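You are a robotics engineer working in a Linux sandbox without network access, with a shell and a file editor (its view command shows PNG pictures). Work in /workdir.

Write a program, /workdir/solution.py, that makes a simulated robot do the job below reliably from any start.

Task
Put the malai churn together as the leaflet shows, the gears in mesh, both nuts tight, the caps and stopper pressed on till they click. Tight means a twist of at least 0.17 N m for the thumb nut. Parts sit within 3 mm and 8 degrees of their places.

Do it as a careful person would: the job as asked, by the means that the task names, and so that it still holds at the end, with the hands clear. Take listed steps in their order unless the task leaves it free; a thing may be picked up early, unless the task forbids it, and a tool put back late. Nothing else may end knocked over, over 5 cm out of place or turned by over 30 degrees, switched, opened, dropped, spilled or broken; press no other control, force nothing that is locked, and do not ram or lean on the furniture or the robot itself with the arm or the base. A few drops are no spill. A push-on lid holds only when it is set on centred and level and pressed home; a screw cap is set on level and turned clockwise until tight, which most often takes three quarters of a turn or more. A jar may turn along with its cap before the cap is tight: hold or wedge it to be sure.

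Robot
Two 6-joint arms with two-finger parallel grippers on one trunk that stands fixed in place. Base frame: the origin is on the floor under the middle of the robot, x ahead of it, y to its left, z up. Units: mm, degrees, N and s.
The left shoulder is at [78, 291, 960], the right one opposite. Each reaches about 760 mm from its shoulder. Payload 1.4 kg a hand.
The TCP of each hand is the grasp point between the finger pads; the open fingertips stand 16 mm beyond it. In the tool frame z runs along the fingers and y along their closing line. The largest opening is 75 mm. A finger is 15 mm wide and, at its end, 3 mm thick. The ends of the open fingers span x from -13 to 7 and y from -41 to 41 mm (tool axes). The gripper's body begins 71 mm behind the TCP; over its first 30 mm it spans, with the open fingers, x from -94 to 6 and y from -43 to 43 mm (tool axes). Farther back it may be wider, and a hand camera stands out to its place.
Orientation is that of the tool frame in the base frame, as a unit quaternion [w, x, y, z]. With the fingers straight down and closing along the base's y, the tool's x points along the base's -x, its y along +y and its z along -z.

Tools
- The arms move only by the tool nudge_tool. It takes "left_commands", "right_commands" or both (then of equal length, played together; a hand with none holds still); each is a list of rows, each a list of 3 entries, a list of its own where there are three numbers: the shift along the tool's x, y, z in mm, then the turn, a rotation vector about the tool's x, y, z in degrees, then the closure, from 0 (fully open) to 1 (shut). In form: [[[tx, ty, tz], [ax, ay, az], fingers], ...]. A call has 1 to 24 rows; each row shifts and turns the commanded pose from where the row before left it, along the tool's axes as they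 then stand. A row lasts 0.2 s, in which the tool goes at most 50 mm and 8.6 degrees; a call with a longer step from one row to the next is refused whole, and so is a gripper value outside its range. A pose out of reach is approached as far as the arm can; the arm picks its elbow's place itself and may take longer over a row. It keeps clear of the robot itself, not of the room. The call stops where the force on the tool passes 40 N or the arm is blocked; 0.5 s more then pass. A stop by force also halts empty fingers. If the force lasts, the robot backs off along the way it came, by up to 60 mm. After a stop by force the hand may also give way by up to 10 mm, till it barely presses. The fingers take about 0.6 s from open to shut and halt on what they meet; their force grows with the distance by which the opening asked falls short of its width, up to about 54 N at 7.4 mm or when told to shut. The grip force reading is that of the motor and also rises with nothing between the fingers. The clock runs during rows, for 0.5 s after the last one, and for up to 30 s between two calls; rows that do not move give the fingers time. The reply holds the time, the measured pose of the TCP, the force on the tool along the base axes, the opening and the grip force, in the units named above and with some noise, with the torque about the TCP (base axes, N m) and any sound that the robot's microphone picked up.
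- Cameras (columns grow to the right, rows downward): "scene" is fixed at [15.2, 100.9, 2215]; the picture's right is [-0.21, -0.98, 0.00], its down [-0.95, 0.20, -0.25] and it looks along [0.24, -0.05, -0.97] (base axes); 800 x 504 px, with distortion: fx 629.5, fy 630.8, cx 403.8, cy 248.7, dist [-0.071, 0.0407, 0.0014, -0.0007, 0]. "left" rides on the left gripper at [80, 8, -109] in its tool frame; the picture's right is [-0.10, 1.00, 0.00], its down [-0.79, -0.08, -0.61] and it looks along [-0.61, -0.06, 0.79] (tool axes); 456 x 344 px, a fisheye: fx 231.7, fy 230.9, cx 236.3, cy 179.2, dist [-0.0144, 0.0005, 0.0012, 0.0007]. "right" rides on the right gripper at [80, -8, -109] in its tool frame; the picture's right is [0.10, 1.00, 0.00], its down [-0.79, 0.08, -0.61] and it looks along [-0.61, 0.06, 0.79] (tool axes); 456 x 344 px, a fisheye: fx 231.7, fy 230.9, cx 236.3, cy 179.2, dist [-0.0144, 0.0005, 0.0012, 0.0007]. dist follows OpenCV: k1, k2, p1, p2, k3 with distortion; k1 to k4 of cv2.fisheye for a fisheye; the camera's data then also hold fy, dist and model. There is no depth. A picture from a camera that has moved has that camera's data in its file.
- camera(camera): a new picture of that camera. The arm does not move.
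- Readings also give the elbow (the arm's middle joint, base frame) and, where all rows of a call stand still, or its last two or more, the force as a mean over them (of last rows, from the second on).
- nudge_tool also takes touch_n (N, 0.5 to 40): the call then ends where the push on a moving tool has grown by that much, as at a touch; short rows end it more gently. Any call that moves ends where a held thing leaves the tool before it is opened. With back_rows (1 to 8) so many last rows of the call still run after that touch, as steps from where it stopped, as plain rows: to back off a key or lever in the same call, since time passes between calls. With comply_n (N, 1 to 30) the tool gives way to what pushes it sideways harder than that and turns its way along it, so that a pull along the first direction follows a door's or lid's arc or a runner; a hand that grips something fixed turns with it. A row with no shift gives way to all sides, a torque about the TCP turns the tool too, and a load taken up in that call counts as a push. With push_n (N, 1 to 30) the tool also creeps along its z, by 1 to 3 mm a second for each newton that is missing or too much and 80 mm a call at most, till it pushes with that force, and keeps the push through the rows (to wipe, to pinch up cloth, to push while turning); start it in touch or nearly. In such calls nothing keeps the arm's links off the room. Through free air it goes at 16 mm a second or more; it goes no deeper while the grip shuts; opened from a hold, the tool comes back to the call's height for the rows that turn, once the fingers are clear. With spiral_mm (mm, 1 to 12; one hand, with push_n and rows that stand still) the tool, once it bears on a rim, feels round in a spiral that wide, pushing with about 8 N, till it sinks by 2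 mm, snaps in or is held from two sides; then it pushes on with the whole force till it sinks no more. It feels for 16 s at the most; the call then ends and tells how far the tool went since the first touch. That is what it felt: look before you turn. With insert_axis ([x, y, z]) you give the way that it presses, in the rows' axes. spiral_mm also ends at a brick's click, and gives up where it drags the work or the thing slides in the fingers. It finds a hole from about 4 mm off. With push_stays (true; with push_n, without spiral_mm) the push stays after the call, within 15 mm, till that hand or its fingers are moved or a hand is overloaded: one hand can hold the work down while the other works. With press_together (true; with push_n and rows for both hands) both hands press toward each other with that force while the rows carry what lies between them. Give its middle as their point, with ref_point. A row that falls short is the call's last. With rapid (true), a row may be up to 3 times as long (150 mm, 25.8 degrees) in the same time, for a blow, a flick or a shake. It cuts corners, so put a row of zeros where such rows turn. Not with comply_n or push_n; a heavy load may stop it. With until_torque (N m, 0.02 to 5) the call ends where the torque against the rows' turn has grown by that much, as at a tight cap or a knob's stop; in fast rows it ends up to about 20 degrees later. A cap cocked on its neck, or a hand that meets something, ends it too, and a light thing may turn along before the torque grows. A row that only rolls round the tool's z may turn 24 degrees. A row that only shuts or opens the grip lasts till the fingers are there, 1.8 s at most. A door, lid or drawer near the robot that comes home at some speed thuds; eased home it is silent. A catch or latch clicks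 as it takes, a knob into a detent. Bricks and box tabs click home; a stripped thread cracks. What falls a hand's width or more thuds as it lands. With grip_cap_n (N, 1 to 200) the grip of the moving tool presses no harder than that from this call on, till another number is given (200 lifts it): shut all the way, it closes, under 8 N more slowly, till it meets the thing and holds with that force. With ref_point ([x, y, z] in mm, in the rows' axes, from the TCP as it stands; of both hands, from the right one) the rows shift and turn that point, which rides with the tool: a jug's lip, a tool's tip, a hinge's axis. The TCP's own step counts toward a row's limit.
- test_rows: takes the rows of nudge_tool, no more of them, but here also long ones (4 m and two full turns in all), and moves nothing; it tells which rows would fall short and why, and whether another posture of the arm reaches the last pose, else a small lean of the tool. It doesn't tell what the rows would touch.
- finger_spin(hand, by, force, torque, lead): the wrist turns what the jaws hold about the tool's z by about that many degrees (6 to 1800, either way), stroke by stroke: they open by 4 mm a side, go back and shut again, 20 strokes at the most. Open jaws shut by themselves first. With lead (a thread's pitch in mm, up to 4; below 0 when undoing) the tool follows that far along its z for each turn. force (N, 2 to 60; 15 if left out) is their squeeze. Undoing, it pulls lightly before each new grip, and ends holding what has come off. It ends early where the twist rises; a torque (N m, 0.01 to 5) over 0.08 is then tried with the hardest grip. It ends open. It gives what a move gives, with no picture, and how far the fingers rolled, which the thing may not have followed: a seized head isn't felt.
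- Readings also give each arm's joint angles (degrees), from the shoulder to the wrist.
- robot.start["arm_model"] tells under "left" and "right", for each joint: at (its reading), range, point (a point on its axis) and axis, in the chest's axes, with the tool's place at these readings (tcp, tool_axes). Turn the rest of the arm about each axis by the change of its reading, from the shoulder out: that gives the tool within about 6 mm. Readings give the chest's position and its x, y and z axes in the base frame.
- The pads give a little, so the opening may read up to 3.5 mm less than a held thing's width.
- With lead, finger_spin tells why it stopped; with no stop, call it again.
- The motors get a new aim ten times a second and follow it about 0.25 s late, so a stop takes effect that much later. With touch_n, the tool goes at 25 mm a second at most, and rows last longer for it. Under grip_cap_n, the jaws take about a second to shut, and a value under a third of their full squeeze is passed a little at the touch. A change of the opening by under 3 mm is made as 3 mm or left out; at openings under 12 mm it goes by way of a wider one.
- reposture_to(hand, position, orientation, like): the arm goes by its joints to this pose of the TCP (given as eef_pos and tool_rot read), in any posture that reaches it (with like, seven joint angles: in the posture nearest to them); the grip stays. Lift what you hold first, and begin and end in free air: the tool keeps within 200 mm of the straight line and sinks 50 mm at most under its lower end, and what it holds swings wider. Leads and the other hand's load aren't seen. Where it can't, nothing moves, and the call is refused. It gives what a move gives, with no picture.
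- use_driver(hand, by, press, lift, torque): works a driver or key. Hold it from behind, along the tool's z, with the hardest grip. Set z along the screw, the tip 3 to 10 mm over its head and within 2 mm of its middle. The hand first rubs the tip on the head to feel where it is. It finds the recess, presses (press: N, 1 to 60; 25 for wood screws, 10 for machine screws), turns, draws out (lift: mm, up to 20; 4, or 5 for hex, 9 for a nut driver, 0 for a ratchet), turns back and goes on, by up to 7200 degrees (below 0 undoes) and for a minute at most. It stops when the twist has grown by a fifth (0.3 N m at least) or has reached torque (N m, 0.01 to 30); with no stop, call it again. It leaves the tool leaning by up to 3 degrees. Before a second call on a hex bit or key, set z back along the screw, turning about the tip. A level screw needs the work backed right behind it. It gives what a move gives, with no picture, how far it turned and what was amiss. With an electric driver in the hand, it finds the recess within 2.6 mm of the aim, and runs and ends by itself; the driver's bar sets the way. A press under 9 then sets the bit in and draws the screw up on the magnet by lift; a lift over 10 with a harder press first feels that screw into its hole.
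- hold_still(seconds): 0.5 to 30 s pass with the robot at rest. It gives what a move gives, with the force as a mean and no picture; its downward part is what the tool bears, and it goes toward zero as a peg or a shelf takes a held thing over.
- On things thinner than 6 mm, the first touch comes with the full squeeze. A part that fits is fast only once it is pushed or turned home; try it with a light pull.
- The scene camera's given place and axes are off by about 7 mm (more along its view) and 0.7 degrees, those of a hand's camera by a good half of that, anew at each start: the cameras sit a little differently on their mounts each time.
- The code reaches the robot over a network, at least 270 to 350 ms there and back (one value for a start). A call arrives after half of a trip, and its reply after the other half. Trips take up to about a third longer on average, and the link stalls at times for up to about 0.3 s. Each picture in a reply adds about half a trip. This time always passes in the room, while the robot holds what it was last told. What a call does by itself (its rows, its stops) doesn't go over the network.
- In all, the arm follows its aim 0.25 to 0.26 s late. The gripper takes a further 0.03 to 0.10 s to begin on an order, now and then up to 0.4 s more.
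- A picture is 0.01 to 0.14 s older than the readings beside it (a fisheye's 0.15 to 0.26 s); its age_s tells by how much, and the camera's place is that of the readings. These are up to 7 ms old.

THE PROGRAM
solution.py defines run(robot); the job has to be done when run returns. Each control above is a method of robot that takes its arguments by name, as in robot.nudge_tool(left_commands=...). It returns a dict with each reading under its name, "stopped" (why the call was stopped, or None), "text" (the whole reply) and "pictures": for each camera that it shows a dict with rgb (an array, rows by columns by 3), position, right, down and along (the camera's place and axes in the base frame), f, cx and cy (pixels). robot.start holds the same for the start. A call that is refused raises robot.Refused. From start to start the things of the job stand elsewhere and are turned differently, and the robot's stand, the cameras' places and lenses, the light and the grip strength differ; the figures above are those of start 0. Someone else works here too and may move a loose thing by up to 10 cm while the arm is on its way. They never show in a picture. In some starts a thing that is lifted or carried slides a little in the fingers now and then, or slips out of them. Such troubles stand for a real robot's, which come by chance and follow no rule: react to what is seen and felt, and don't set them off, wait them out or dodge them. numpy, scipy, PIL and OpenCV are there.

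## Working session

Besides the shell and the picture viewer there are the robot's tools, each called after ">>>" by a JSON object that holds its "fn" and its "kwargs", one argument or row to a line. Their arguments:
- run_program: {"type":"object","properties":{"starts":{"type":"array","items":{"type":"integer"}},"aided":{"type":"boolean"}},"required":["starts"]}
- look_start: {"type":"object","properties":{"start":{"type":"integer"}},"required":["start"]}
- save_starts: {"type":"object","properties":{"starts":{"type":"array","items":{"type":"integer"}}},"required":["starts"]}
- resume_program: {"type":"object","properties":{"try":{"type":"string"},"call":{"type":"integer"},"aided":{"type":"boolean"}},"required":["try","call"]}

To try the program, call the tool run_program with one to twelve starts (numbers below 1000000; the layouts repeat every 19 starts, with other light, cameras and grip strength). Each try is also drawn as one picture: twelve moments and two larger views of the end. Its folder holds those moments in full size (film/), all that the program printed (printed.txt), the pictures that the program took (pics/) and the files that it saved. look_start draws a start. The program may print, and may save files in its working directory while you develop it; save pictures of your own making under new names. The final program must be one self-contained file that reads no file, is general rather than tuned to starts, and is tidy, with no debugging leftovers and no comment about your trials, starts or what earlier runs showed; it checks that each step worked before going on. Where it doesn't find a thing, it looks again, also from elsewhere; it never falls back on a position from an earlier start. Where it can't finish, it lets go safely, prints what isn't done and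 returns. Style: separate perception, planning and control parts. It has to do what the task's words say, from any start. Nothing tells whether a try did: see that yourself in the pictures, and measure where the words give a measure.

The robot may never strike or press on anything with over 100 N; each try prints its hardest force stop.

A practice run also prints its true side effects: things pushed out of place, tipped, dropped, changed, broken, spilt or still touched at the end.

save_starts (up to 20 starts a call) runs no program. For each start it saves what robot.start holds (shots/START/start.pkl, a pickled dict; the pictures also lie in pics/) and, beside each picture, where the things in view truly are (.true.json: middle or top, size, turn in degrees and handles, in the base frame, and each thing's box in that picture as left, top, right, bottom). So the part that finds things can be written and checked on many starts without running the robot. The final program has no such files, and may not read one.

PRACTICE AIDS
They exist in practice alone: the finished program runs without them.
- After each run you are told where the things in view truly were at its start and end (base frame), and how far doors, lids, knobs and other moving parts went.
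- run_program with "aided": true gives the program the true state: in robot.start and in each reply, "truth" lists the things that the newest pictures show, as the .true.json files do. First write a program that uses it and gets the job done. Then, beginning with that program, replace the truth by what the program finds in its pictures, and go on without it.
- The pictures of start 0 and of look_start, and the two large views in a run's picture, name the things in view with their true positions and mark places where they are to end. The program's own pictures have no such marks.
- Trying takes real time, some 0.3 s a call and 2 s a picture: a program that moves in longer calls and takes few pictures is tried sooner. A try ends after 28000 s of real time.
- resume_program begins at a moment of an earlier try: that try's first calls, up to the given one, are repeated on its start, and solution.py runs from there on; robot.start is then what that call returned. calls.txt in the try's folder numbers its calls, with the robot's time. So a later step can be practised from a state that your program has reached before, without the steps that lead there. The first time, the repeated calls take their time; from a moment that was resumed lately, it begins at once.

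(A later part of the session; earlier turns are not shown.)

```bash
cd /workdir; cat src/g_control.py
```

```text
# ======================================================================================================
# Control
# ======================================================================================================

class Trouble(Exception):
    """A step did not go as planned; the job looks again and tries anew."""


class Friction:
    """Learns by how many degrees each joint's aim must lead it to make it move, up or down, under a given load."""

    USUAL = np.array([[0.43, 0, 0, 0], [0.34, 0.15, -0.03, 0], [0.86, 0.04, 0.02, -0.28], [1.1, 0.27, -0.08, 0],
                      [0.99, 0.38, -0.19, 0], [0.9, 0, 0, 0]])

    def __init__(self):
        self.terms = self.USUAL.copy()
        self.doubt = np.tile(np.diag(np.array([0.12, 0.015, 0.015, 0.1]) ** 2), (6, 1, 1))

    @staticmethod
    def features(way, load):
        return np.c_[way, way * np.abs(load), load, np.ones(6)]

    def lead(self, way, load):
        """The way is 1 or -1 for a joint that is to move, and 0 for one that is to rest without strain."""
        return (self.terms * self.features(way, load)).sum(1)

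    def learn(self, way, load, lead):
        misses = np.clip(lead - self.lead(way, load), -0.5, 0.5)
        for j, f in enumerate(self.features(way, load)):
            if way[j]:
                self.doubt[j, 3, 3] += 0.02 ** 2
                gain = self.doubt[j] @ f / (f @ self.doubt[j] @ f + 0.17 ** 2)
                self.terms[j] += gain * misses[j]
                self.doubt[j] -= np.outer(gain, f @ self.doubt[j])


def row_count(A, B, shift=45.0, turn=8.0):
    x = difference(B, A)
    return max(np.linalg.norm(x[:3]) / shift, np.linalg.norm(x[3:]) / turn)


class Arm:
    """One arm: its joints as read (q), its joints as last told (aim), and ways to move it in spite of friction."""

    STIFFNESS = np.radians([80.0, 80.0, 80.0, 4.7, 4.7, 4.4])  # N m a degree
    WINDUP = np.array([0.18, 0.07, 0.04, 0.13, 0.17, 0.08])  # how far a moving link trails its motor

    def __init__(self, rig, hand, start):
        self.rig, self.hand = rig, hand
        self.kin = Kinematics(start["arm_model"][hand], np.round(start["chest position"], -1))
        self.friction = Friction()
        self.read(start)
        self.aim, self.closure = self.reading.copy(), 0.0
        self.q, self.way = self.reading.copy(), np.zeros(6)
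        self.held, self.burden, self.white = None, 0.0, None
        self.home = self.station(260, 335, 1000, 10, 0)
        self.breakaway = np.array([1.7, 1.7, 1.2])
        self.mount = inv(self.kin.nominal(self.reading)) @ camera_pose(start["pictures"][hand])

    # --- readings ---

    def read(self, reply):
        """Takes the joint angles, made finer by the tool's pose, which is given with more digits."""
        q = np.array(reply[self.hand + "_joint angles"])[REAL_JOINTS]
        T = pose(reply[self.hand + "_eef_pos"], Rotation.from_quat(np.roll(reply[self.hand + "_tool_rot"], -1)).as_matrix())
        weights = 1 / np.array([0.06, 0.06, 0.06, 0.05, 0.05, 0.05])
        A = np.vstack([self.kin.jacobian(q) * weights[:, None], np.eye(6) / 0.035])
        misfit = np.concatenate([difference(T, self.kin.nominal(q)) * weights, np.zeros(6)])
        self.reading = q + np.linalg.lstsq(A, misfit, rcond=None)[0]
        self.width = reply[self.hand + "_width"]
        self.force = np.array(reply.get(self.hand + "_mean force", reply[self.hand + "_ft_force"]))

    def settle_reading(self):
        """The motors run ahead of the links by their backlash and wind-up."""
        strain = self.aim - self.reading
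        self.q = self.reading - np.array([0, 0.06, 0.04, 0.12, 0.16, 0.1]) * strain
        self.q[0] -= 0.18 * math.tanh(strain[0] / 0.12)

    @property
    def T(self):
        return self.kin.fk(self.q)

    def balls(self, q):
        return np.vstack([carried(self.kin.fk(q), hand_balls(self.width)), *self.kin.link_balls(q)])

    def station(self, x, y, z, yaw, outward):
        """The posture for a pose of the tool on the arm's own side of the robot."""
        side = 1 if self.hand == "left" else -1
        return self.kin.ik(pose([x, side * y, z], rot(EZ * side * yaw) @ rot(-EY * outward) @ DOWN))

    def strain_for(self, q, force, point=(0, 0, 0)):
        """How far the aim must lead the joints for a point of the tool to exert a force."""
        return np.degrees(self.kin.jacobian(q, point)[:3].T @ force) / 1000 / self.STIFFNESS

    def lead(self, q, way):
        lead = self.friction.lead(way, self.kin.gravity(q))
        return lead + self.strain_for(q, EZ * self.burden, self.held.T[:3, 3]) if self.burden else lead

    # --- moves ---

    def send(self, aims, **options):
        """Plays the aims, one a row."""
        rows, ends, last = [], [], self.aim
        for aim in aims:
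            count = max(1, math.ceil(row_count(self.kin.nominal(last), self.kin.nominal(aim), 48.0, 8.3)))
            ends += [last + (aim - last) * k / count for k in range(1, count + 1)]
            last = aim
        poses = [self.kin.nominal(q) for q in [self.aim] + ends]
        for A, B in zip(poses, poses[1:]):
            step = inv(A) @ B
            rows.append([step[:3, 3].tolist(), rotvec(step[:3, :3]).tolist(), self.closure])
        for k in range(0, len(rows), 24):
            self.aim = ends[k:k + 24][-1]
            reply = self.rig.call("nudge_tool", **{self.hand + "_commands": rows[k:k + 24]}, **options)
            if reply["stopped"] or "out of reach" in reply["text"]:
                self.regain()
                raise Trouble(f"the {self.hand} arm fell short: {reply['stopped'] or 'out of reach'}")
        return reply

    def regain(self):
        """After a call that ended early the aim is not known; this sets it anew."""
        self.aim, T = self.reading.copy(), self.kin.nominal(self.reading)
        orientation = np.roll(Rotation.from_matrix(T[:3, :3]).as_quat(), 1)
        try:
            self.rig.call("reposture_to", hand=self.hand, position=T[:3, 3].tolist(), orientation=orientation.tolist(),
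                          like=np.insert(self.aim, 2, 0).tolist())
        except self.rig.robot.Refused as refusal:
            log('REFUSED', refusal)  #D
            self.settle_reading()

    def follow(self, *legs, pace=1.0, free=True, **options):
        """Moves along each leg (a list of postures), easing in and out; pace is a share of the top speed."""
        aims, way, last = [], np.zeros(6), self.q
        for leg in legs:
            leg = np.array([last, *leg])
            poses = [self.kin.nominal(q) for q in leg]
            marks = np.cumsum([0] + [row_count(A, B, 40 * pace, 7.2 * pace) + 1e-6 for A, B in zip(poses, poses[1:])])
            count = math.ceil(marks[-1] + min(4.0, 1.5 + 2 * math.sqrt(marks[-1])))
            speeds = np.minimum(np.minimum(np.arange(1, count + 1) / 2, (np.arange(count, 0, -1) / 4) ** 1.5), 1)
            stops = np.cumsum(speeds) / speeds.sum() * marks[-1]
            if aims and len(aims) + count > 22:
                self.send(aims, **options)
                aims = []
            for q in np.array([np.interp(stops, marks, column) for column in leg.T]).T:
                way = np.clip(way + 10 * (q - last), -1, 1)
                aims.append(q + self.lead(q, way) + self.WINDUP * way)
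                last = q
        self.way = way
        self.send(aims + aims[-1:], **options)
        if free and not self.held:
            moved = np.abs(leg[-1] - leg[len(leg) // 2 - 1]) > 1.5
            self.friction.learn(way * (np.abs(way) == 1) * moved, self.kin.gravity(last), self.aim - self.reading)

    def resting_aim(self):
        """An aim under which no joint creeps: the wrist slack, the other joints half strained."""
        return self.reading + self.lead(self.q, self.way * [0.55, 0.15, 0.0, 0, 0, 0])

    def relax(self):
        self.send([self.resting_aim()])

    def trim(self, point, goal, turn=None, within=0.35):
        """Taps the wrist till a point of the tool is plumb over the goal and the tool has turned by turn degrees."""
        start = self.T
        for _ in range(7):
            T = self.T
            left = 0.0 if turn is None else turn - difference(T, start)[5]
            miss = (goal - apply(T, point))[:2]
            if np.linalg.norm(miss) < within and abs(left) < 0.4:
                return True
            J = self.kin.jacobian(self.q, point)[[0, 1, 5], 3:]
            steps = np.linalg.solve(J, [*miss, left])
            way = np.sign(steps) * (np.abs(steps) * np.maximum(np.linalg.norm(J[:2], axis=0), 0.5) > 0.5 * within)
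            rest, before = self.resting_aim(), self.q
            tap = way * (self.breakaway + np.minimum(np.abs(steps), 1.5) / 0.45)
            self.send([rest + [0, 0, 0, *tap], rest + [0, 0, 0, *(way * np.abs(steps) / 2)]])
            done = (self.q - before)[3:]
            log('   trim', miss, steps, done, (self.q - before)[:3], self.breakaway)  #D
            self.breakaway += np.clip(way * (steps - done), -0.3, 0.3) * (np.abs(steps) < 0.8)
        return False

    def drift(self, point):
        """How a point of the tool goes for each millimetre of a dip."""
        way = self.kin.jacobian(self.q, point)[:3, 1]
        return way / -way[2]

    def dip(self, depth, point=(0, 0, 0)):
        """Lowers the tool by the shoulder alone, which keeps what has been trimmed. Returns how far it sank."""
        height = apply(self.T, point)[2]
        self.way[1] = 1.0
        rest, aim = self.resting_aim(), self.resting_aim()
        aim[1] = self.reading[1] + self.lead(self.q, self.way)[1] - depth / self.kin.jacobian(self.q, point)[2, 1]
        count = 2 + math.ceil(depth / 3)
        self.send([rest + (aim - rest) * (1 - (1 - k / count) ** 1.6) for k in range(1, count + 1)])
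        return height - apply(self.T, point)[2]

    def press(self, force):
        """Presses down with a force that grows slowly, and eases off again. Tells whether something clicked."""
        rest = self.reading + self.lead(self.q, np.zeros(6))
        pressing = self.reading + self.lead(self.q, np.array([0, 1, 1, 0, 0, 0])) + self.strain_for(self.q, -EZ * force)
        heard = self.send([rest + (pressing - rest) * min(k / 8, 1) for k in range(1, 10)])["text"].partition("heard:")[2]
        log('   press', force, self.force, self.T[:3, 3], 180 - tilt(self.T), self.width, heard)  #D
        self.way = np.zeros(6)
        aim, rest = self.aim, self.resting_aim()
        self.send([aim + (rest - aim) * k / 4 for k in range(1, 5)])
        return "snap" in heard or "click" in heard

    def wiggle(self, point, radius, twist):
        """Stirs a point of the tool round by the wrist and twists the tool to and fro, while the arm bears down."""
        J, rest = self.kin.jacobian(self.q, point)[[0, 1, 5], 3:], self.aim
        aims = []
        for a in np.radians(np.arange(0, 630, 45)):
            steps = np.linalg.solve(J, [radius * math.cos(a), radius * math.sin(a), twist * math.sin(a * 4 / 7)])
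            aims.append(rest + [0, 0, 0, *(steps + 1.1 * np.tanh(steps / 0.15))])
        self.send(aims + [rest])

    def spin(self, torque, lead):
        """Turns what the fingers hold clockwise, stroke by stroke. Tells why that stopped."""
        reply = self.rig.call("finger_spin", hand=self.hand, by=1080, force=15, torque=torque, lead=lead)
        log(' SPIN', reply["stopped"], reply["text"][reply["text"].find("fingers rolled"):].replace("\n", "; "), self.T[:3, 3], self.q[5])  #D
        self.closure, self.way = float(np.clip(1 - self.width / OPEN, 0, 1)), np.zeros(6)
        self.regain()
        return reply["stopped"]

    def open_to(self, width):
        self.closure = float(np.clip(1 - width / OPEN, 0, 1))
        self.send([self.aim])

    def look(self):
        picture, other = self.rig.call("camera", camera=self.hand)["pictures"][self.hand], self.rig.other(self)
        return View(picture, self, other.balls(other.q))


class Rig:
    """The robot: both arms, kept up to date from each reply."""

    def __init__(self, robot):
        self.robot = robot
        self.arms = [Arm(self, hand, robot.start) for hand in HANDS]

    def other(self, arm):
        return self.arms[1 - self.arms.index(arm)]

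    def call(self, name, **arguments):
        reply = getattr(self.robot, name)(**arguments)
        if name != "camera":
            if "heard" in reply["text"] or reply["stopped"]: log('   !!', reply["stopped"], reply["text"].partition("heard:")[2])  #D
            for arm in self.arms:
                arm.read(reply)
                arm.settle_reading()
        return reply
```

```bash
cd /workdir; cat src/h_job.py
```

```text
class Mover:
    """Moves the arms along free ways; only one of them is away from its resting place at a time."""

    def __init__(self, rig, world):
        self.rig, self.world = rig, world

    def travel(self, arm, q, **options):
        if q is None:
            raise Trouble(f"that is out of the {arm.hand} arm's reach")
        if q is not arm.home:
            self.park(self.rig.other(arm))
        planner = Planner(self.world, arm)
        legs = planner.route(arm.q, q, **options) or planner.detour(arm.q, q)
        if legs is None:
            raise Trouble(f"there is no free way for the {arm.hand} arm")
        arm.follow(*legs)

    def travel_to(self, arm, T, **options):
        self.travel(arm, arm.kin.ik(T, 0.0), **options)

    def park(self, arm):
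        if np.abs(arm.q - arm.home).max() > 4:
            self.travel(arm, arm.home)

    def glide(self, arm, T, pace=0.5, free=True):
        leg = Planner(self.world, arm).straight(arm.T, T)
        if leg is None:
            raise Trouble(f"the {arm.hand} arm cannot go straight on")
        arm.follow(leg, pace=pace, free=free)

    def rise(self, arm, by):
        leg = Planner(self.world, arm).raised(arm.q, arm.T[2, 3] + by)
        if leg:
            arm.follow(leg, pace=0.5, free=False)

    def lower(self, arm, T):
        """Goes down to T in stages, so that the force stays low if the part sticks."""
        for _ in range(8):
            above = arm.T[2, 3] - T[2, 3]
            self.glide(arm, shifted(T, EZ * max(0.0, above - 24)), 0.3, False)
            sank = above - (arm.T[2, 3] - T[2, 3])
            log(' lower %.1f %.1f' % (above, sank), arm.force)  #D
            if above <= 24 or sank < 12:
                break


# ======================================================================================================
# The job: finding things
# ======================================================================================================

class Scout:
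    """Looks round with the hand cameras, and keeps the world up to date."""

    STATIONS = [(300, 310, 965, 0, -8), (370, 330, 960, 40, 5), (300, 320, 965, 90, -5), (400, 300, 960, -25, 15),
                (330, 170, 965, -20, -6), (400, 130, 965, -85, 5), (270, 90, 975, -50, 10), (290, 250, 965, -100, -12)]

    def __init__(self, mover):
        self.mover, self.world, self.arms, self.album = mover, mover.world, mover.rig.arms, []

    def survey(self):
        """Pictures of the whole table, from well above all that stands on it."""
        views = []
        for arm in self.arms:
            for station in self.STATIONS:
                arm.follow([arm.station(*station)])
                views.append(arm.look())
            arm.follow([arm.home])
        return views

    def get_bearings(self):
        """Finds the cameras' mounts, the arms' errors and all that is large. Returns the pot."""
        world = self.world
        for arm in self.arms:
            arm.follow([arm.home])
        for arm in self.arms:
            arm.follow([arm.station(330, 300, 960, 0, 10)])
            views = []
            for width in (20, 48, OPEN):
                arm.open_to(width)
                views.append(arm.look())
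            arm.mount, borne = find_mount(views, arm.mount)
            log('mount', borne)  #D
            arm.follow([arm.home])
        self.album = views = self.survey()
        own = {arm: [view for view in views if view.arm is arm] for arm in self.arms}
        world.boards = [find_board(own[arm], side)[1] for arm, side in zip(self.arms, (1, -1))]
        borne = calibrate(self.arms, views, world.boards, world.boards, (25, 18, 12, 8, 5, 3, 3, 2, 2))
        for arm in self.arms:
            arm.white = table_colour(own[arm], world.boards)
        world.front, world.wall = find_table_edges(views, world.boards)
        world.fixtures.append(find_leaflet(views, world.boards)[1])
        score, pot = find_pot(views, (180, -300), (700, 300))
        score2, spindle, holder = find_spindle(views, world.boards)
        log('bearings', borne, score, score2, pot.T[:3, 3], world.front, world.wall)  #D
        world.parts += [pot, spindle, holder]
        self.search([place.name for place in LEAFLET_STEPS], list(views))
        return pot

    def look_at(self, point, size):
        """Pictures of all within size of a point, from three sides."""
        arm = min(self.arms, key=lambda arm: level_distance(point, arm.kin.foot))
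        outward, views = heading(point - arm.kin.foot), []
        for swerve in (55, 0, -55) if arm.q[5] < 0 else (-55, 0, 55):
            q = Planner(self.world, arm).viewpoint(point, size, outward + swerve)
            if q is not None:
                self.mover.travel(arm, q)
                views.append(arm.look())
        if len(self.album) < 60 and views:
            self.album = self.album + views
            calibrate(self.arms, self.album, self.world.boards, self.world.boards, (3, 2))
        return views

    def count(self, name):
        return sum(part.name == name for part in self.world.parts)

    def examine(self, name, spot):
        """Looks closely at a spot where the named part may be, and notes what it is."""
        views = self.look_at(spot, SOLIDS[name].radius + 5)
        names = next((pair for pair in LOOKALIKES if name in pair), [name])
        score, part = strongest(recognise(other, spot, views, self.world) for other in names) if views else (0, None)
        log('examine', name, spot[:2], '%.2f' % score, part and (part.name, part.middle, 'tilt %.0f' % tilt(part.T), part.flat, truth(part)), [int(np.linalg.norm(v.T[:3, 3] - spot)) for v in views])  #D
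        if score > 0.36:
            self.world.parts.append(part)

    def search(self, names, views, tries=4):
        """Examines what resembles the named parts in the views, till there are as many as the leaflet shows."""
        for name in (name for name in KINDS if name in names):
            tried, needed = [], sum(place.name == name for place in LEAFLET_STEPS)
            while self.count(name) < needed and len(tried) < tries + needed:
                fresh = (spot for spot in sightings(views, name, self.world) if all(level_distance(spot, old) > 20 for old in tried))
                spot = next(fresh, None)
                if spot is None:
                    break
                tried.append(spot)
                self.examine(name, centred(spot, nearest(views, spot, 4), name))

    def find_again(self, part):
        """Seeks a part that is not known to be where it was: there, round about, and then on the whole table."""
        self.world.parts.remove(part)
        before, spot = self.count(part.name), np.array([*part.middle[:2], BOARD_TOP + 5])
        self.search([part.name], self.look_at(spot, 110), 2)
        if self.count(part.name) == before:
            self.find_anywhere(part.name)

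    def find_anywhere(self, name):
        for arm in self.arms:
            self.mover.park(arm)
        self.search([name], self.survey())


# ======================================================================================================
# The job: handling things
# ======================================================================================================

class Missing(Trouble):
    """A part is not where it was thought to be."""

    def __init__(self, part):
        super().__init__(f"the {part.name} is not where it was")
        self.part = part


class Handler:
    """Takes parts, puts them down and fits them to the churn, watching all the while."""

    def __init__(self, mover, churn):
        self.mover, self.world, self.churn = mover, mover.world, churn

    def confirm(self, part, view):
        """Fits a part that is about to be taken to a picture from just above it."""
        before, others = part.T, self.world.near(part)
        match = slide(part, [view], others, 7)
        spread = [3, 3, 0.3, 0.3, 0.3, 5] if part.flat else [3, 3, 0.5, 1.5, 1.5, 2]
        borne = fit(part, [view], information(spread) + spin_lock(part), others)
        alike = likeness(part, [view], []) if part.name in KINDS else 1.0
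        log('confirm', part.name, 'match %.2f borne %.2f alike %.2f' % (match, borne, alike), difference(part.T, before), truth(part))  #D
        if borne < 0.22 or alike < 0.25:
            part.T = before
            raise Missing(part)

    def pick(self, arm, part, grip):
        mover, T = self.mover, part.T @ grip.T
        mover.travel_to(arm, shifted(T, -30 * T[:3, 2]))
        arm.open_to(grip.width + 12)
        self.confirm(part, arm.look())
        T, point = part.T @ grip.T, apply(inv(grip.T), grip.pinch)
        mover.glide(arm, shifted(T, EZ * 1.5))
        arm.relax()
        log(' at', difference(arm.T, T), 'lean %.0f' % lean(T), arm.q)  #D
        for _ in range(5):
            high = apply(arm.T, point)[2] - apply(T, point)[2]
            arm.trim(point, apply(T, point) - arm.drift(point) * max(high, 0), within=1.2)
            high = apply(arm.T, point)[2] - apply(T, point)[2]
            if high <= grip.slack:
                break
            log(' dip %.1f' % high, arm.dip(high, point))  #D
        guess = inv(arm.T) @ part.T
        arm.open_to(0)
        log(' closed', difference(arm.T, T), arm.width, grip.width)  #D
        if not grip.width - 4.5 < arm.width < grip.width + 2.5:
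            arm.open_to(grip.width + 12)
            mover.rise(arm, 40)
            raise Missing(part)
        arm.held = Held(part, grip, shifted(guess, -EY * apply(guess, grip.pinch)[1]))
        arm.burden = WEIGHTS.get(part.name, 0.0)
        mover.rise(arm, 35)
        see_held(arm.look(), [2, 0.3, 0.7, 0.6, 2, 3])

    def let_go(self, arm, gap=8.0):
        held, arm.burden = arm.held, 0.0
        arm.relax()
        held.body.T, arm.held = arm.T @ held.T, None
        arm.open_to(held.grip.width + gap)

    def transfer(self, arm, part, grip, T):
        """Takes the part and puts it down at the pose T."""
        mover = self.mover
        self.pick(arm, part, grip)
        mover.travel_to(arm, shifted(T, EZ * 30) @ inv(arm.held.T), cruise=TABLE + 25 if part.name == "pot" else CRUISE)
        see_held(arm.look(), [1, 0.2, 1, 0.3, 1.5, 1])
        mover.glide(arm, shifted(T, EZ * 8) @ inv(arm.held.T), free=False)
        arm.burden = 0.0
        mover.glide(arm, shifted(T, -EZ) @ inv(arm.held.T), 0.3, False)
        for _ in range(3):
            high = (arm.T @ arm.held.T)[2, 3] - T[2, 3]
            log(' put high %.1f' % high, difference(arm.T @ arm.held.T, T), 'lean %.0f' % lean(arm.T), arm.force)  #D
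            if high < 1.0 or arm.dip(high + 1) < 0.3 and high < 3:
                break
        arm.look()  #D
        self.let_go(arm, 12 if part.name == "pot" else 8)
        mover.glide(arm, shifted(arm.T, -35 * arm.T[:3, 2]), 0.3, False)

    def aim_at(self, arm, place, k, yaw):
        """Hovers over a mouth, and trims till the part is in line with it."""
        churn = self.churn
        self.mover.glide(arm, churn.mouth(place, k, yaw, 5) @ inv(arm.held.T), free=False)
        arm.relax()
        for attempt in range(4):
            view = arm.look()
            see_held(view, [0.5, 0.2, 0.3, 0.3, 0.5, 1])
            churn.see(view)
            point, mouth, now = arm.held.T[:3, 3], churn.mouth(place, k, yaw), arm.T @ arm.held.T
            goal = mouth[:3, 3] - arm.drift(point) * (now[2, 3] - mouth[2, 3])
            turn = 0.0 if place.yaws is ANY_YAW else difference(mouth, now)[5]
            log(' hover gap %.1f' % (now[2, 3] - mouth[2, 3]), 'miss', (goal - now[:3, 3])[:2], 'turn', difference(mouth, now)[3:])  #D
            if level_distance(goal, now[:3, 3]) < 0.5 and abs(turn) < (0.5 if place.name == "lid" else 2) or attempt == 3:
                break
            arm.trim(point, goal, turn)

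    def enter(self, arm, place, k, yaw):
        self.aim_at(arm, place, k, yaw)
        point, mouth = arm.held.T[:3, 3], self.churn.mouth(place, k, yaw)
        depth = lambda: mouth[2, 3] - apply(arm.T, point)[2]
        enough = min(5.0, mouth[2, 3] - self.churn.seat(place, yaw, place.drop)[2, 3] - 2.0)
        for more in (2, 4, 7, 10):
            arm.dip(enough + more - depth(), point)
            log(' dip to %.1f of %.1f' % (depth(), enough), arm.force)  #D
            if depth() >= enough:
                return
        arm.look()  #D
        for radius, twist in ((1.0, 6), (2.0, 14)):
            arm.wiggle(point, radius, twist)
            log(' wiggled to %.1f of %.1f' % (depth(), enough), arm.force)  #D
            if depth() >= enough:
                return

    def mount(self, arm, part, grip, place, yaw):
        mover, churn = self.mover, self.churn
        self.pick(arm, part, grip)
        mover.travel_to(arm, churn.mouth(place, 0, yaw, 28) @ inv(arm.held.T))
        view = arm.look()
        see_held(view, [1, 0.2, 1, 0.3, 1.5, 1])
        churn.see(view, True)
        for k in range(len(place.mouths)):
            self.enter(arm, place, k, yaw)
        mover.lower(arm, churn.seat(place, yaw, place.drop - 2) @ inv(arm.held.T))
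        log(' DOWN', difference(arm.T @ arm.held.T, churn.seat(place, yaw)), arm.force)  #D
        high = lambda: (arm.T @ arm.held.T)[2, 3] - churn.seat(place, yaw, place.drop)[2, 3]
        if high() > 4 and place.home is None:
            arm.look()  #D
            arm.wiggle(arm.held.T[:3, 3], 1.0, 14)
            mover.lower(arm, churn.seat(place, yaw, place.drop - 2) @ inv(arm.held.T))
            log(' DOWN', difference(arm.T @ arm.held.T, churn.seat(place, yaw)), arm.force)  #D
        if place.home in ("push", "click"):
            arm.look()  #D
            for force in (8, 14, 20, 26):
                clicked = arm.press(force)
                log(' PRESSED', difference(arm.T @ arm.held.T, churn.seat(place, yaw)), arm.force)  #D
                if clicked:
                    break
        arm.look()  #D
        self.let_go(arm) if place.home != "screw" else self.tighten(arm)
        part.T = churn.seat(place, yaw)
        churn.add(part, place)
        mover.rise(arm, churn.mouth(place, 0, yaw, 22)[2, 3] - part.T[2, 3])
        view = arm.look()
        churn.see(view, True)
        before = part.T
        score = churn.refit(part, [view], information([0.5, 0.5, 4, 0.5, 0.5, 4]) + spin_lock(part), reaches=(6, 4, 3, 2, 2))
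        log('PLACED', part.name, '%.2f' % score, difference(part.T, before), truth(part))  #D

    def tighten(self, arm):
        arm.relax()
        arm.held = None
        for _ in range(4):
            if arm.spin(0.25, 1.0):
                break
        arm.look()  #D


# ======================================================================================================
# The job: the leaflet's steps
# ======================================================================================================

class Job:
    def __init__(self, robot):
        self.rig, self.world = Rig(robot), World()
        self.mover = Mover(self.rig, self.world)
        self.scout = Scout(self.mover)
        self.churn = Churn(self.scout.get_bearings())
        self.handler = Handler(self.mover, self.churn)

    def arms_for(self, part):
        return sorted(self.rig.arms, key=lambda arm: level_distance(part.middle, arm.kin.foot))

    def bring_pot(self):
        pot = self.churn["pot"]
        plan = plan_pot(self.world, self.rig.arms, pot)
        log('===== pot', pot.T[:3, 3], plan and (plan[1].hand, plan[3][:3, 3]))  #D
        if plan:
            _, arm, grip, T = plan
            self.handler.transfer(arm, pot, grip, T)
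            self.churn.views = []
            self.churn.see(arm.look(), True)

    def restage(self, part):
        for arm in self.arms_for(part):
            plan = plan_restage(self.world, arm, part)
            if plan:
                log('RESTAGE', part.name, 'tilt %.0f -> %.0f' % (tilt(part.T), tilt(plan[2])), 'score %.1f' % plan[0], plan[2][:3, 3], 'cost', plan[1].cost)  #D
                self.handler.transfer(arm, part, *plan[1:])
                self.world.parts.remove(part)
                self.scout.examine(part.name, np.array([*part.middle[:2], BOARD_TOP + 5]))
                return
        raise Trouble(f"there is no way to take the {part.name}")

    def try_step(self, place):
        """Goes a step toward getting the part to its place. Tells whether it is there."""
        parts = [part for part in self.world.parts if part.name == place.name and part not in self.churn.parts]
        if not parts:
            self.scout.find_anywhere(place.name)
            return False
        parts.sort(key=lambda part: tilt(part.T))
        for part in parts:
            for arm in self.arms_for(part):
                plan = plan_mount(self.world, arm, part, self.churn, place)
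                if plan:
                    self.handler.mount(arm, part, plan[1], place, plan[2])
                    return True
        self.restage(parts[0])
        return False

    def recover(self, trouble):
        for arm in self.rig.arms:
            if arm.held:
                raise trouble
        if isinstance(trouble, Missing):
            self.scout.find_again(trouble.part)

    def do(self, place):
        log('=====', place.name, ck(self))  #D
        for _ in range(6):
            try:
                if self.try_step(place):
                    return True
            except Trouble as trouble:
                log('TROUBLE', trouble, ck(self))  #D
                self.recover(trouble)
        return False


def run(robot):
    job = Job(robot)
    job.bring_pot()
    for place in LEAFLET_STEPS:
        if not job.do(place):
            print("Not done:", place.name)
            break
    for arm in job.rig.arms:
        job.mover.park(arm)
```

```bash
cd /workdir; cat dev/ck.py dev/harness.py dev/off.py dev/p8.py dev/p9.py dev/mkw.py dev/t4.py; ls; ls runs* tries* 2>/dev/null | head -50
```

```text
# ---- checkpoints ----
import pickle, zlib, io, os, glob
def picture_file(d, v):
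    fs = sorted((f for f in glob.glob(getattr(v, 'folder', d) + '/pics/*.png') if not f.split('/')[-1].startswith('000')), key=lambda f: int(f.split('/')[-1].split('_')[0]))
    v.folder = getattr(v, 'folder', d); return fs[v.index]
def _named():
    d = {('S', k): v for k, v in SOLIDS.items()}; d.update({('S', 'SLAB'): SLAB, ('S', 'BOARD'): BOARD, ('S', 'LEAFLET'): LEAFLET})
    d.update({('P', k): v for k, v in enumerate(LEAFLET_STEPS)})
    d.update({('C', k): v for k, v in globals().items() if isinstance(v, type) and v.__module__ == Body.__module__})
    return d
def _new(c): return c.__new__(c)
def save_ck(obj, path):
    ids = {id(v): k for k, v in _named().items()}; ids[id(_new)] = ('F', '_new')
    class P(pickle.Pickler):
        def persistent_id(s, o):
            if type(o).__name__ in ('Logged', 'FakeRobot'): return ('R', 0)
            return ids.get(id(o))
        def reducer_override(s, o):
            if id(type(o)) in ids and not isinstance(o, (type, Exception)):
                st = dict(o.__dict__)
                if isinstance(o, View): st['light'] = None
                return _new, (type(o),), st
            return NotImplemented
    f = io.BytesIO(); P(f).dump(obj); open(path, 'wb').write(zlib.compress(f.getvalue(), 1))
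def load_ck(path, robot=None):
    d = _named(); d[('R', 0)] = robot; made = []
    def new(c): o = c.__new__(c); made.append(o); return o
    d[('F', '_new')] = new
    class U(pickle.Unpickler):
        def persistent_load(s, k): return d[tuple(k)]
    obj = U(io.BytesIO(zlib.decompress(open(path, 'rb').read()))).load()
    for o in made:
        if isinstance(o, View): o.rgb = cv2.imread(picture_file(os.path.dirname(path), o))[..., ::-1].copy(); o.light = cv2.GaussianBlur(LINEAR[o.rgb], (0, 0), 0.6)
    return obj
# ---- dev harness ----
import pickle, time, traceback, os, sys
cv2.setNumThreads(1)
np.set_printoptions(precision=2, suppress=True, linewidth=170)
CALLS, LOOKS, NOTES, TAG = [], [], [], [None]
LOGF = open('log.txt', 'w')
def log(*a):
    print(f'[{len(CALLS)} {time.process_time():.0f}s]', *a, file=LOGF, flush=True)
class Logged:
    def __init__(s, robot): s.robot = robot; s.start = robot.start; s.Refused = robot.Refused; s.truth = {}; s.note(robot.start)
    def note(s, r):
        seen = {}
        for t in r.get('truth') or []: seen.setdefault(t['name'], []).append(t)
        s.truth.update(seen)
    def __getattr__(s, name):
        def f(**kw):
            r = getattr(s.robot, name)(**kw); s.note(r)
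            k = {a: b for a, b in r.items() if a != 'pictures' and (a != 'text' or r['stopped'] or 'heard' in b or name not in ('nudge_tool', 'camera'))}
            k['pictures'] = {c: {a: b for a, b in p.items() if a != 'rgb'} for c, p in (r.get('pictures') or {}).items()}
            CALLS.append((name, kw, k)); return r
        return f
_look = Arm.look
def look(self):
    v = _look(self); v.call = len(CALLS); v.index = len(LOOKS)
    LOOKS.append(dict(call=len(CALLS), hand=self.hand, q=v.q, width=v.width, strangers=v.strangers[v.strangers[:, 3] > 8].astype(np.float32), tag=TAG[0], by=sys._getframe(1).f_code.co_name, held=self.held and (self.held.body.name, self.held.T.copy()), white=self.white, errors=self.kin.errors.copy(), mount=self.mount.copy(), strain=self.aim - self.reading))
    return v
Arm.look = look
_learn = Friction.learn
def learn(self, way, load, lead):
    NOTES.append(('friction', id(self), way.copy(), load.copy(), lead.copy(), self.lead(way, load))); _learn(self, way, load, lead)
Friction.learn = learn
SENDS = []
_send = Arm.send
def send(self, aims, **o):
    rec = dict(hand=self.hand, by=sys._getframe(1).f_code.co_name, call=len(CALLS), aim0=self.aim.copy(), r0=self.reading.copy(), q0=self.q.copy(), aims=np.array(aims), way=self.way.copy(),
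               held=self.held.body.name if self.held else None, burden=self.burden, terms=self.friction.terms.copy(), goal=sys._getframe(1).f_locals.get('last'), load=self.kin.gravity(self.q))
    try: return _send(self, aims, **o)
    finally: rec.update(r1=self.reading.copy(), q1=self.q.copy(), load1=self.kin.gravity(self.q), force=self.force.copy()); SENDS.append(rec)
Arm.send = send
AB = {'churn pot':'pot','churn spindle':'spindle','churn paddle':'paddle','paddle spacer':'spacer','churn lid':'lid','brass bush':'bush','small gear':'gear','thrust ring':'ring','crank gear':'crank','axle cap':'axle cap','spindle cap':'spindle cap','filler stopper':'stopper','thumb nut':'nut'}
ROBOT = [None]
def truth(part):
    ts = [t for k, v in ROBOT[0].truth.items() if AB.get(k) == part.name for t in v]
    if not ts: return ''
    t = min(ts, key=lambda t: np.linalg.norm(part.middle - t['centre']))
    return 'TRUE %s yaw %d tilt %d err %s' % (t['centre'], t['yaw'], t.get('tilt', 0), (part.middle - t['centre']).round(1))
def ck(job):
    save_ck(job, f'ck_{len(CALLS)}.pkl'); return f'ck_{len(CALLS)} rss {resource.getrusage(0).ru_maxrss // 1024}'
import resource
_run = run
def run(robot):
    lg = ROBOT[0] = Logged(robot)
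    try: _run(lg)
    except Exception: log(traceback.format_exc()); print(traceback.format_exc()[-150:])
    finally:
        st = {a: b for a, b in robot.start.items() if a != 'pictures'}
        st['pictures'] = {c: {a: b for a, b in p.items() if a != 'rgb'} for c, p in (robot.start.get('pictures') or {}).items()}
        pickle.dump(dict(start=st, calls=CALLS, looks=LOOKS, notes=NOTES, sends=SENDS), open('log.pkl', 'wb'))
"""offline loader: exec src, give fake arms and views from a logged run"""
import glob, pickle, sys, os, time, json
def log(*a): print(*a)
def truth(p): return ''
def ck(j): return ''
for f in sorted(glob.glob('/workdir/src/*.py')): exec(compile(open(f).read(), f, 'exec'))
exec(open('/workdir/dev/ck.py').read())
np.set_printoptions(precision=2, suppress=True, linewidth=190)
class FakeRobot:
    def __init__(s, start): s.start = start
def load_run(path):
    path = glob.glob(f'/workdir/runs/{path}*')[0] if not os.path.isdir(path) else path
    L = pickle.load(open(path + '/log.pkl', 'rb')); L['path'] = path
    files = sorted((f for f in glob.glob(path + '/pics/*.png') if not f.split('/')[-1].startswith('000')), key=lambda f: int(f.split('/')[-1].split('_')[0]))
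    for lk, f in zip(L['looks'][::-1], files[::-1]): lk['file'] = f; assert lk['hand'] in f
    L['rig'] = Rig(FakeRobot(L['start']))
    return L
def view_of(L, lk, keep=False):
    arm = L['rig'].arms[HANDS.index(lk['hand'])]
    pic = dict(L['calls'][lk['call'] - 1][2]['pictures'][lk['hand']])
    pic['rgb'] = cv2.imread(lk['file'])[..., ::-1].copy()
    arm.q, arm.width = lk['q'], lk['width']
    arm.mount = lk['mount']
    if not keep and len(lk['errors']) == 17: arm.kin.errors = lk['errors']
    v = View(pic, arm, lk['strangers']); v.tag, v.call, v.rgb = lk['tag'], lk['call'], pic['rgb']
    return v
def sheet(ims, cols, name, scale=1):
    h = max(i.shape[0] for i in ims); w = max(i.shape[1] for i in ims)
    rows = -(-len(ims) // cols); S = np.zeros((rows * h, cols * w, 3), np.uint8)
    for k, i in enumerate(ims): S[k // cols * h:k // cols * h + i.shape[0], k % cols * w:k % cols * w + i.shape[1]] = i
    if scale != 1: S = cv2.resize(S, None, fx=scale, fy=scale, interpolation=cv2.INTER_AREA if scale < 1 else cv2.INTER_CUBIC)
    cv2.imwrite('/workdir/tmp/' + name + '.png', S[..., ::-1])
def zoom(v, centre, half, size=300, bodies=(), others=(), text=None, gain=1.0, extra=()):
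    """crop round a 3d point; half in mm"""
    c = v.project(np.array(centre, float)); hp = half * v.focal[0] / np.linalg.norm(centre - v.T[:3, 3]); k = size / 2 / hp
    M = np.array([[k, 0, size / 2 - k * c[0]], [0, k, size / 2 - k * c[1]]])
    im = cv2.warpAffine(v.rgb, M, (size, size), flags=cv2.INTER_CUBIC)
    if gain != 1: im = (255 * (im / 255.) ** (1 / gain)).astype(np.uint8)
    for b in bodies:
        e = edges_of(b, v, [o for o in others if o is not b])
        if e is not None:
            for p in e.uv * k + M[:, 2]: cv2.circle(im, tuple(np.rint(p * 16).astype(int).tolist()), 10, (0, 255, 0), -1, cv2.LINE_AA, 4)
    for P, col in extra:
        for p in v.project(np.atleast_2d(P)) * k + M[:, 2]: cv2.circle(im, tuple(np.rint(p * 16).astype(int).tolist()), 14, col, -1, cv2.LINE_AA, 4)
    if text: cv2.putText(im, text, (3, 13), cv2.FONT_HERSHEY_SIMPLEX, .42, (255, 0, 255), 1, cv2.LINE_AA)
    return im
def truth_of(L):
    T={}
    for r in [L['start']]+[c[2] for c in L['calls']]:
        seen={}
        for t in r.get('truth') or []: seen.setdefault(t['name'],[]).append(t)
        for k,v in seen.items(): T.setdefault(k,v)
    return T
def overlay(v, bodies, k=2):
    im = cv2.resize(v.rgb, None, fx=k, fy=k, interpolation=cv2.INTER_CUBIC)
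    for b in bodies:
        e = edges_of(b, v, [o for o in bodies if o is not b])
        if e is not None:
            for p in (e.uv + .5) * k - .5: cv2.circle(im, tuple(np.rint(p * 16).astype(int).tolist()), 12, (255, 0, 255), -1, cv2.LINE_AA, 4)
    return im
def dataset(pattern='01[23]_*', recal=False):
    out=[]
    for path in sorted(glob.glob('/workdir/runs/'+pattern)):
        L=load_run(path); arms=L['rig'].arms
        al=[view_of(L,lk) for lk in L['looks'] if lk['tag']!='mount']; vs=[v for v in al if v.tag=='survey']
        if recal or not os.path.exists(path+'/cal.pkl'):
            boards=[find_board([v for v in vs if v.arm is arm],side)[1] for arm,side in zip(arms,(1,-1))]
            for views,rs in ((vs,(25,18,12,8,5,3,3,2,2)),(al,(5,3,3,2,2,2))):
                for v in al: v.locate()
                calibrate(arms,views,boards,boards,rs)
            pickle.dump(dict(errors=[a.kin.errors for a in arms],boards=[b.T for b in boards]),open(path+'/cal.pkl','wb'))
        c=pickle.load(open(path+'/cal.pkl','rb'))
        for a,e in zip(arms,c['errors']): a.kin.errors=e.copy()
        for v in al: v.locate()
        L['views']=al; L['boards']=[Body('board',BOARD,t) for t in c['boards']]; L['n']=int(path.split('start')[-1])
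        L['parts']=[t for t in L['start']['truth'] if 'board' not in t['name'] and 'leaf' not in t['name']]
        out.append(L)
    return out
def near_views(L, c, dmax=215):
    c=np.array(c,float); vs=[v for v in L['views'] if np.linalg.norm(v.T[:3,3]-c)<dmax and v.shows(v.project(c+np.array([[0,0,0],[12,0,0],[-12,0,0],[0,12,0],[0,-12,0]]))).all()]
    return sorted(vs,key=lambda v:np.linalg.norm(v.T[:3,3]-c))
AB = {'churn pot':'pot','churn spindle':'spindle','churn paddle':'paddle','paddle spacer':'spacer','churn lid':'lid','brass bush':'bush','small gear':'gear','thrust ring':'ring','crank gear':'crank','axle cap':'axle cap','spindle cap':'spindle cap','filler stopper':'stopper','thumb nut':'nut'}
def load_world(n):
    d=pickle.load(open(f'/workdir/tmp/w{n}.pkl','rb')); W=World(); W.front,W.wall=d['front'],d['wall']
    W.fixtures.append(Body('leaflet',LEAFLET,d['leaf'])); W.boards=[Body('board',BOARD,T) for T in d['boards']]
    for name,T,flat in d['parts']: b=Body(name,SOLIDS[name],T); b.flat=flat; W.parts.append(b)
    rig=Rig(FakeRobot(d['start']))
    for a,e,m in zip(rig.arms,d['errors'],d['mounts']): a.kin.errors=e; a.mount=m; a.q=a.home; a.width=40
    return W,rig.arms
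def why(pl,T,away=None):
    away = -30 * T[:3, 2] if away is None else away
    for nm,d,lim in (('at',0*EZ,-1.2),('near',5*unit(away),1),('high',away,1)):
        q=pl.kin.ik(shifted(T,d))
        if q is None:
            q=pl.kin.ik(shifted(T,d),-4)
            return nm+' ik '+('far' if q is None else 'j%d'%(1+np.argmin(np.minimum(q-pl.kin.limits[:,0],pl.kin.limits[:,1]-q))))
        if pl.clearance(q,False)<lim:
            hand=carried(pl.kin.fk(q),pl.hand); upper,fore=pl.kin.link_balls(q); balls=np.vstack([hand,fore])
            c=[((b.distance(balls[:,:3])-balls[:,3]).min(),b.name) for b in pl.world.bodies if b not in pl.ignore]+[((balls[:,2]-balls[:,3]).min()-TABLE,'table'),((balls[:,1]-balls[:,3]).min()-pl.world.wall-10,'wall'),(gap_between(balls,pl.strangers)-8,'other'),(gap_between(hand,upper)+8,'self')]
            return nm+' '+min(c)[1]
    return 'ok'
def lagt(arm): return (arm.aim - arm.reading - arm.lead(arm.q, np.array([0,0,0,0,0,1.])))[5] * Arm.STIFFNESS[5]
def pots(): return [(t['centre'], t['yaw']) for t in ROBOT[0].truth['churn pot']]
def tighten(self, arm):
    churn, mover, nut = self.churn, self.mover, arm.held.body
    place = self.place
    self.let_go(arm, 22)
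    tight = 0
    for n in range(18):
        view = arm.look(); churn.see(view)
        nut.T = churn.seat(place, 0, max(0, 4 - n * 0.4))
        log('NUT', n, truth(nut), pots())
        point = churn.seat(place, 0)[:3, 3]; point[2] = nut.T[2, 3] + 6 + TIP
        stroke = Planner(self.world, arm, 47, [nut]).stroke(point)
        k = int(np.argmin([abs(q[5] - arm.q[5]) for q in stroke]))
        if k: arm.follow(stroke[k - 1::-1], free=False)
        arm.relax()
        arm.trim(0 * EZ, point, within=0.8)
        arm.closure = 1.0; arm.send([arm.aim], grip_cap_n=15 if not tight else 200)
        log(' shut', arm.T[:3, 3] - point, arm.width, CALLS[-1][2][arm.hand + '_finger_force'])
        if tight:
            for more in range(30):
                T = pose(point, rot(-EZ * 2) @ (arm.T if more == 0 else T)[:3, :3]); q = arm.kin.ik(T, 0)
                if q is None: break
                way = np.sign(q - arm.q) * (np.abs(q - arm.q) > .3)
                arm.send([q + arm.lead(q, way)] * 2)
                log('  more', more, 'yaw %.1f' % heading(arm.T[:3, 1]), 'lag %.3f' % lagt(arm), arm.width, CALLS[-1][2][arm.hand + '_wrist_torque'], arm.force, arm.T[:3, 3] - point)
                if more % 3 == 2: arm.look(); log('    ', truth(nut), pots())
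            arm.relax(); arm.open_to(47)
            break
        for part in (stroke[1:8], stroke[8:15], stroke[15:]):
            if not part: continue
            arm.follow(part, free=False)
            log(' turned', arm.T[:3, 3] - point, '%.1f' % lean(arm.T), 'j6 %.0f' % arm.q[5], 'lag %.3f' % lagt(arm), arm.width, CALLS[-1][2][arm.hand + '_wrist_torque'], arm.force)
            if lagt(arm) > 0.085: tight = 1; break
        arm.relax(); arm.open_to(47)
Handler.tighten = tighten
def run(robot):
    job = load_ck('/workdir/runs/018_start7/ck_486.pkl', robot)
    for place in LEAFLET_STEPS[8:9]:
        job.handler.place = place
        job.do(place)
def lagt(arm): return (arm.aim - arm.reading - arm.lead(arm.q, np.array([0,0,0,0,0,1.])))[5] * Arm.STIFFNESS[5]
def pots(): return [(t['centre'], t['yaw']) for t in ROBOT[0].truth['churn pot']]
def picture_file(d, v):
    d = getattr(v, 'folder', d); v.folder = d
    fs = sorted((f for f in glob.glob(d + '/pics/*.png') if not f.split('/')[-1].startswith('000')), key=lambda f: int(f.split('/')[-1].split('_')[0]))
    return fs[v.index]
def run(robot):
    job = load_ck('/workdir/runs/020_start7/ck_161.pkl', robot)
    arm, churn, place = job.rig.arms[1], job.churn, LEAFLET_STEPS[8]
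    nut = [p for p in job.world.parts if p.name == 'nut' and p.middle[2] > 800][0]
    arm.open_to(47)
    for n, torques in enumerate(([0.1, 0.15, 0.2, 0.25, 0.3], [0.25, 0.35, 0.45, 0.55, 0.7, 0.85, 1.0])):
        churn.see(arm.look(), True)
        point = churn.seat(place, 0)[:3, 3]; point[2] += 4 + TIP
        stroke = Planner(job.world, arm, 47, [nut]).stroke(point)
        job.mover.rise(arm, 8)
        arm.follow([stroke[4]], free=False); arm.follow(stroke[5:7], free=False)
        arm.relax(); churn.see(arm.look())
        point[:2] = churn.seat(place, 0)[:2, 3]
        arm.trim(0 * EZ, point, within=0.6)
        arm.closure = 1.0; arm.send([arm.aim], grip_cap_n=200)
        log(' shut', arm.T[:3, 3] - point, arm.width, CALLS[-1][2][arm.hand + '_finger_force'], truth(nut), pots())
        point = arm.T[:3, 3]; R0 = arm.T[:3, :3]
        for torque in torques:
            for rep in range(5):
                before = arm.T
                q = arm.kin.ik(pose(point, rot(EZ * (difference(arm.T, pose(point, R0))[5] - 1.0)) @ R0), 0)
                way = np.clip((q - arm.q) * 5, -1, 1) * [1, .5, .5, 0, 0, 0]; way[5] = 1
                aim = q + arm.lead(q, way)
                aim[5] = arm.reading[5] + arm.lead(q, way)[5] + torque / Arm.STIFFNESS[5]
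                arm.send([(aim + arm.aim) / 2, aim, aim, aim])
                gave = -difference(arm.T, before)[5]
                log('  t %.2f gave %.1f' % (torque, gave), 'lag %.3f' % lagt(arm), arm.width, CALLS[-1][2][arm.hand + '_wrist_torque'], arm.force, arm.T[:3, 3] - point, 'j6 %.1f' % arm.q[5])
                if gave < 0.5: break
            arm.look(); log('    ', truth(nut), pots())
        arm.relax(); arm.open_to(47)
    job.mover.rise(arm, 30); arm.look()
exec(open('/workdir/dev/r1.py').read().split("if __name__")[0])
for path in sorted(glob.glob('/workdir/runs/01[23]_*'))[int(sys.argv[1])::2]:
    L=dataset(path.split('/')[-1])[0]; W,vs,sc=scene(L); arms=L['rig'].arms
    for t in L['parts']:
        n=AB[t['name']]; c=np.array([*t['centre'][:2],755.])
        if n in KINDS:
            s,b=recognise(n,c,nearest(L['views'],c,3),W)
            if s>.36: W.parts.append(b)
    pickle.dump(dict(path=path,front=W.front,wall=W.wall,leaf=W.fixtures[1].T,boards=[b.T for b in W.boards],parts=[(b.name,b.T,b.flat) for b in W.parts],errors=[a.kin.errors for a in arms],mounts=[a.mount for a in arms],start=L['start']),open(f'/workdir/tmp/w{L["n"]}.pkl','wb'))
exec(open('/workdir/dev/r1.py').read().split("if __name__")[0])
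for path in sorted(glob.glob('/workdir/runs/01[23]_*'))[int(sys.argv[1])::2]:
    L=dataset(path.split('/')[-1])[0]; W,vs,sc=scene(L); arms=L['rig'].arms
    for a in arms: a.q=a.home; a.width=40
    for t in L['parts']:
        n=AB[t['name']]; c=np.array([*t['centre'][:2],755.])
        if n in KINDS:
            s,b=recognise(n,c,nearest(L['views'],c,3),W)
            if s>.36: W.parts.append(b)
    pot=W.parts[0]; t0=time.time(); pl=plan_pot(W,arms,pot)
    print(L['n'],'pot',pot.T[:2,3].round(),'awk %.0f'%awkwardness(pot.T,arms),pl and (pl[1].hand,pl[3][:2,3],'awk %.0f'%awkwardness(pl[3],arms),'lean %.0f'%lean(pl[2].T)),'%.1fs'%(time.time()-t0))
    if pl: pot.T=pl[3]
    ch=Churn(pot)
    for place in LEAFLET_STEPS:
        parts=sorted([p for p in W.parts if p.name==place.name and p not in ch.parts],key=lambda p:tilt(p.T))
        if not parts: print('   missing',place.name); continue
        p=parts[0]; arm=min(arms,key=lambda a:level_distance(p.middle,a.kin.foot)); t0=time.time()
        for k in range(3):
            pm=plan_mount(W,arm,p,ch,place)
            if pm: break
            pr=plan_restage(W,arm,p)
            print('   restage',p.name,'r %.0f'%level_distance(p.middle,arm.kin.foot),'tilt %.0f'%tilt(p.T),pr and '-> %.0f score %.1f leans %.0f %.0f cost %.1f'%(tilt(pr[2]),pr[0],lean(p.T@pr[1].T),lean(pr[2]@pr[1].T),pr[1].cost),'%.1fs'%(time.time()-t0),flush=True)
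            if not pr: break
            T=pr[2]; z=T[:3,2]; tl=tilt(T)
            p.T=pose(T[:3,3],swing(z,EZ if tl<50 else -EZ if tl>130 else unit(z*[1,1,0]))@T[:3,:3])
            if tl>130: p.T=p.T@pose(EZ*2*KINDS[p.name].centre[2],rot(EX*180))
            W.set_down(p)
        if not pm: print('   NO MOUNT',p.name)
        elif pm[0]<12 : print('   low mount',p.name,'%.1f'%pm[0])
        p.T=ch.seat(place,pm[2] if pm else place.yaws[0]); ch.add(p,place)
__pycache__
build.sh
dev
pics
runs
shots
solution.py
src
start0
tmp
runs:
002_start12
003_start4
004_start12
004_start16
004_start23
004_start4
005_start15
005_start23
005_start4
006_start12
006_start4
007_start12
007_start4
008_start12
008_start4
009_start4
010_start4
011_start0
011_start1
012_start0
012_start1
012_start3
012_start4
013_start10
013_start11
013_start2
013_start5
013_start6
013_start7
013_start8
013_start9
014_start13
014_start4
015_start13
015_start4
016_start4
017_start4
018_start0
018_start7
019_start7
020_start7
021_start7
```

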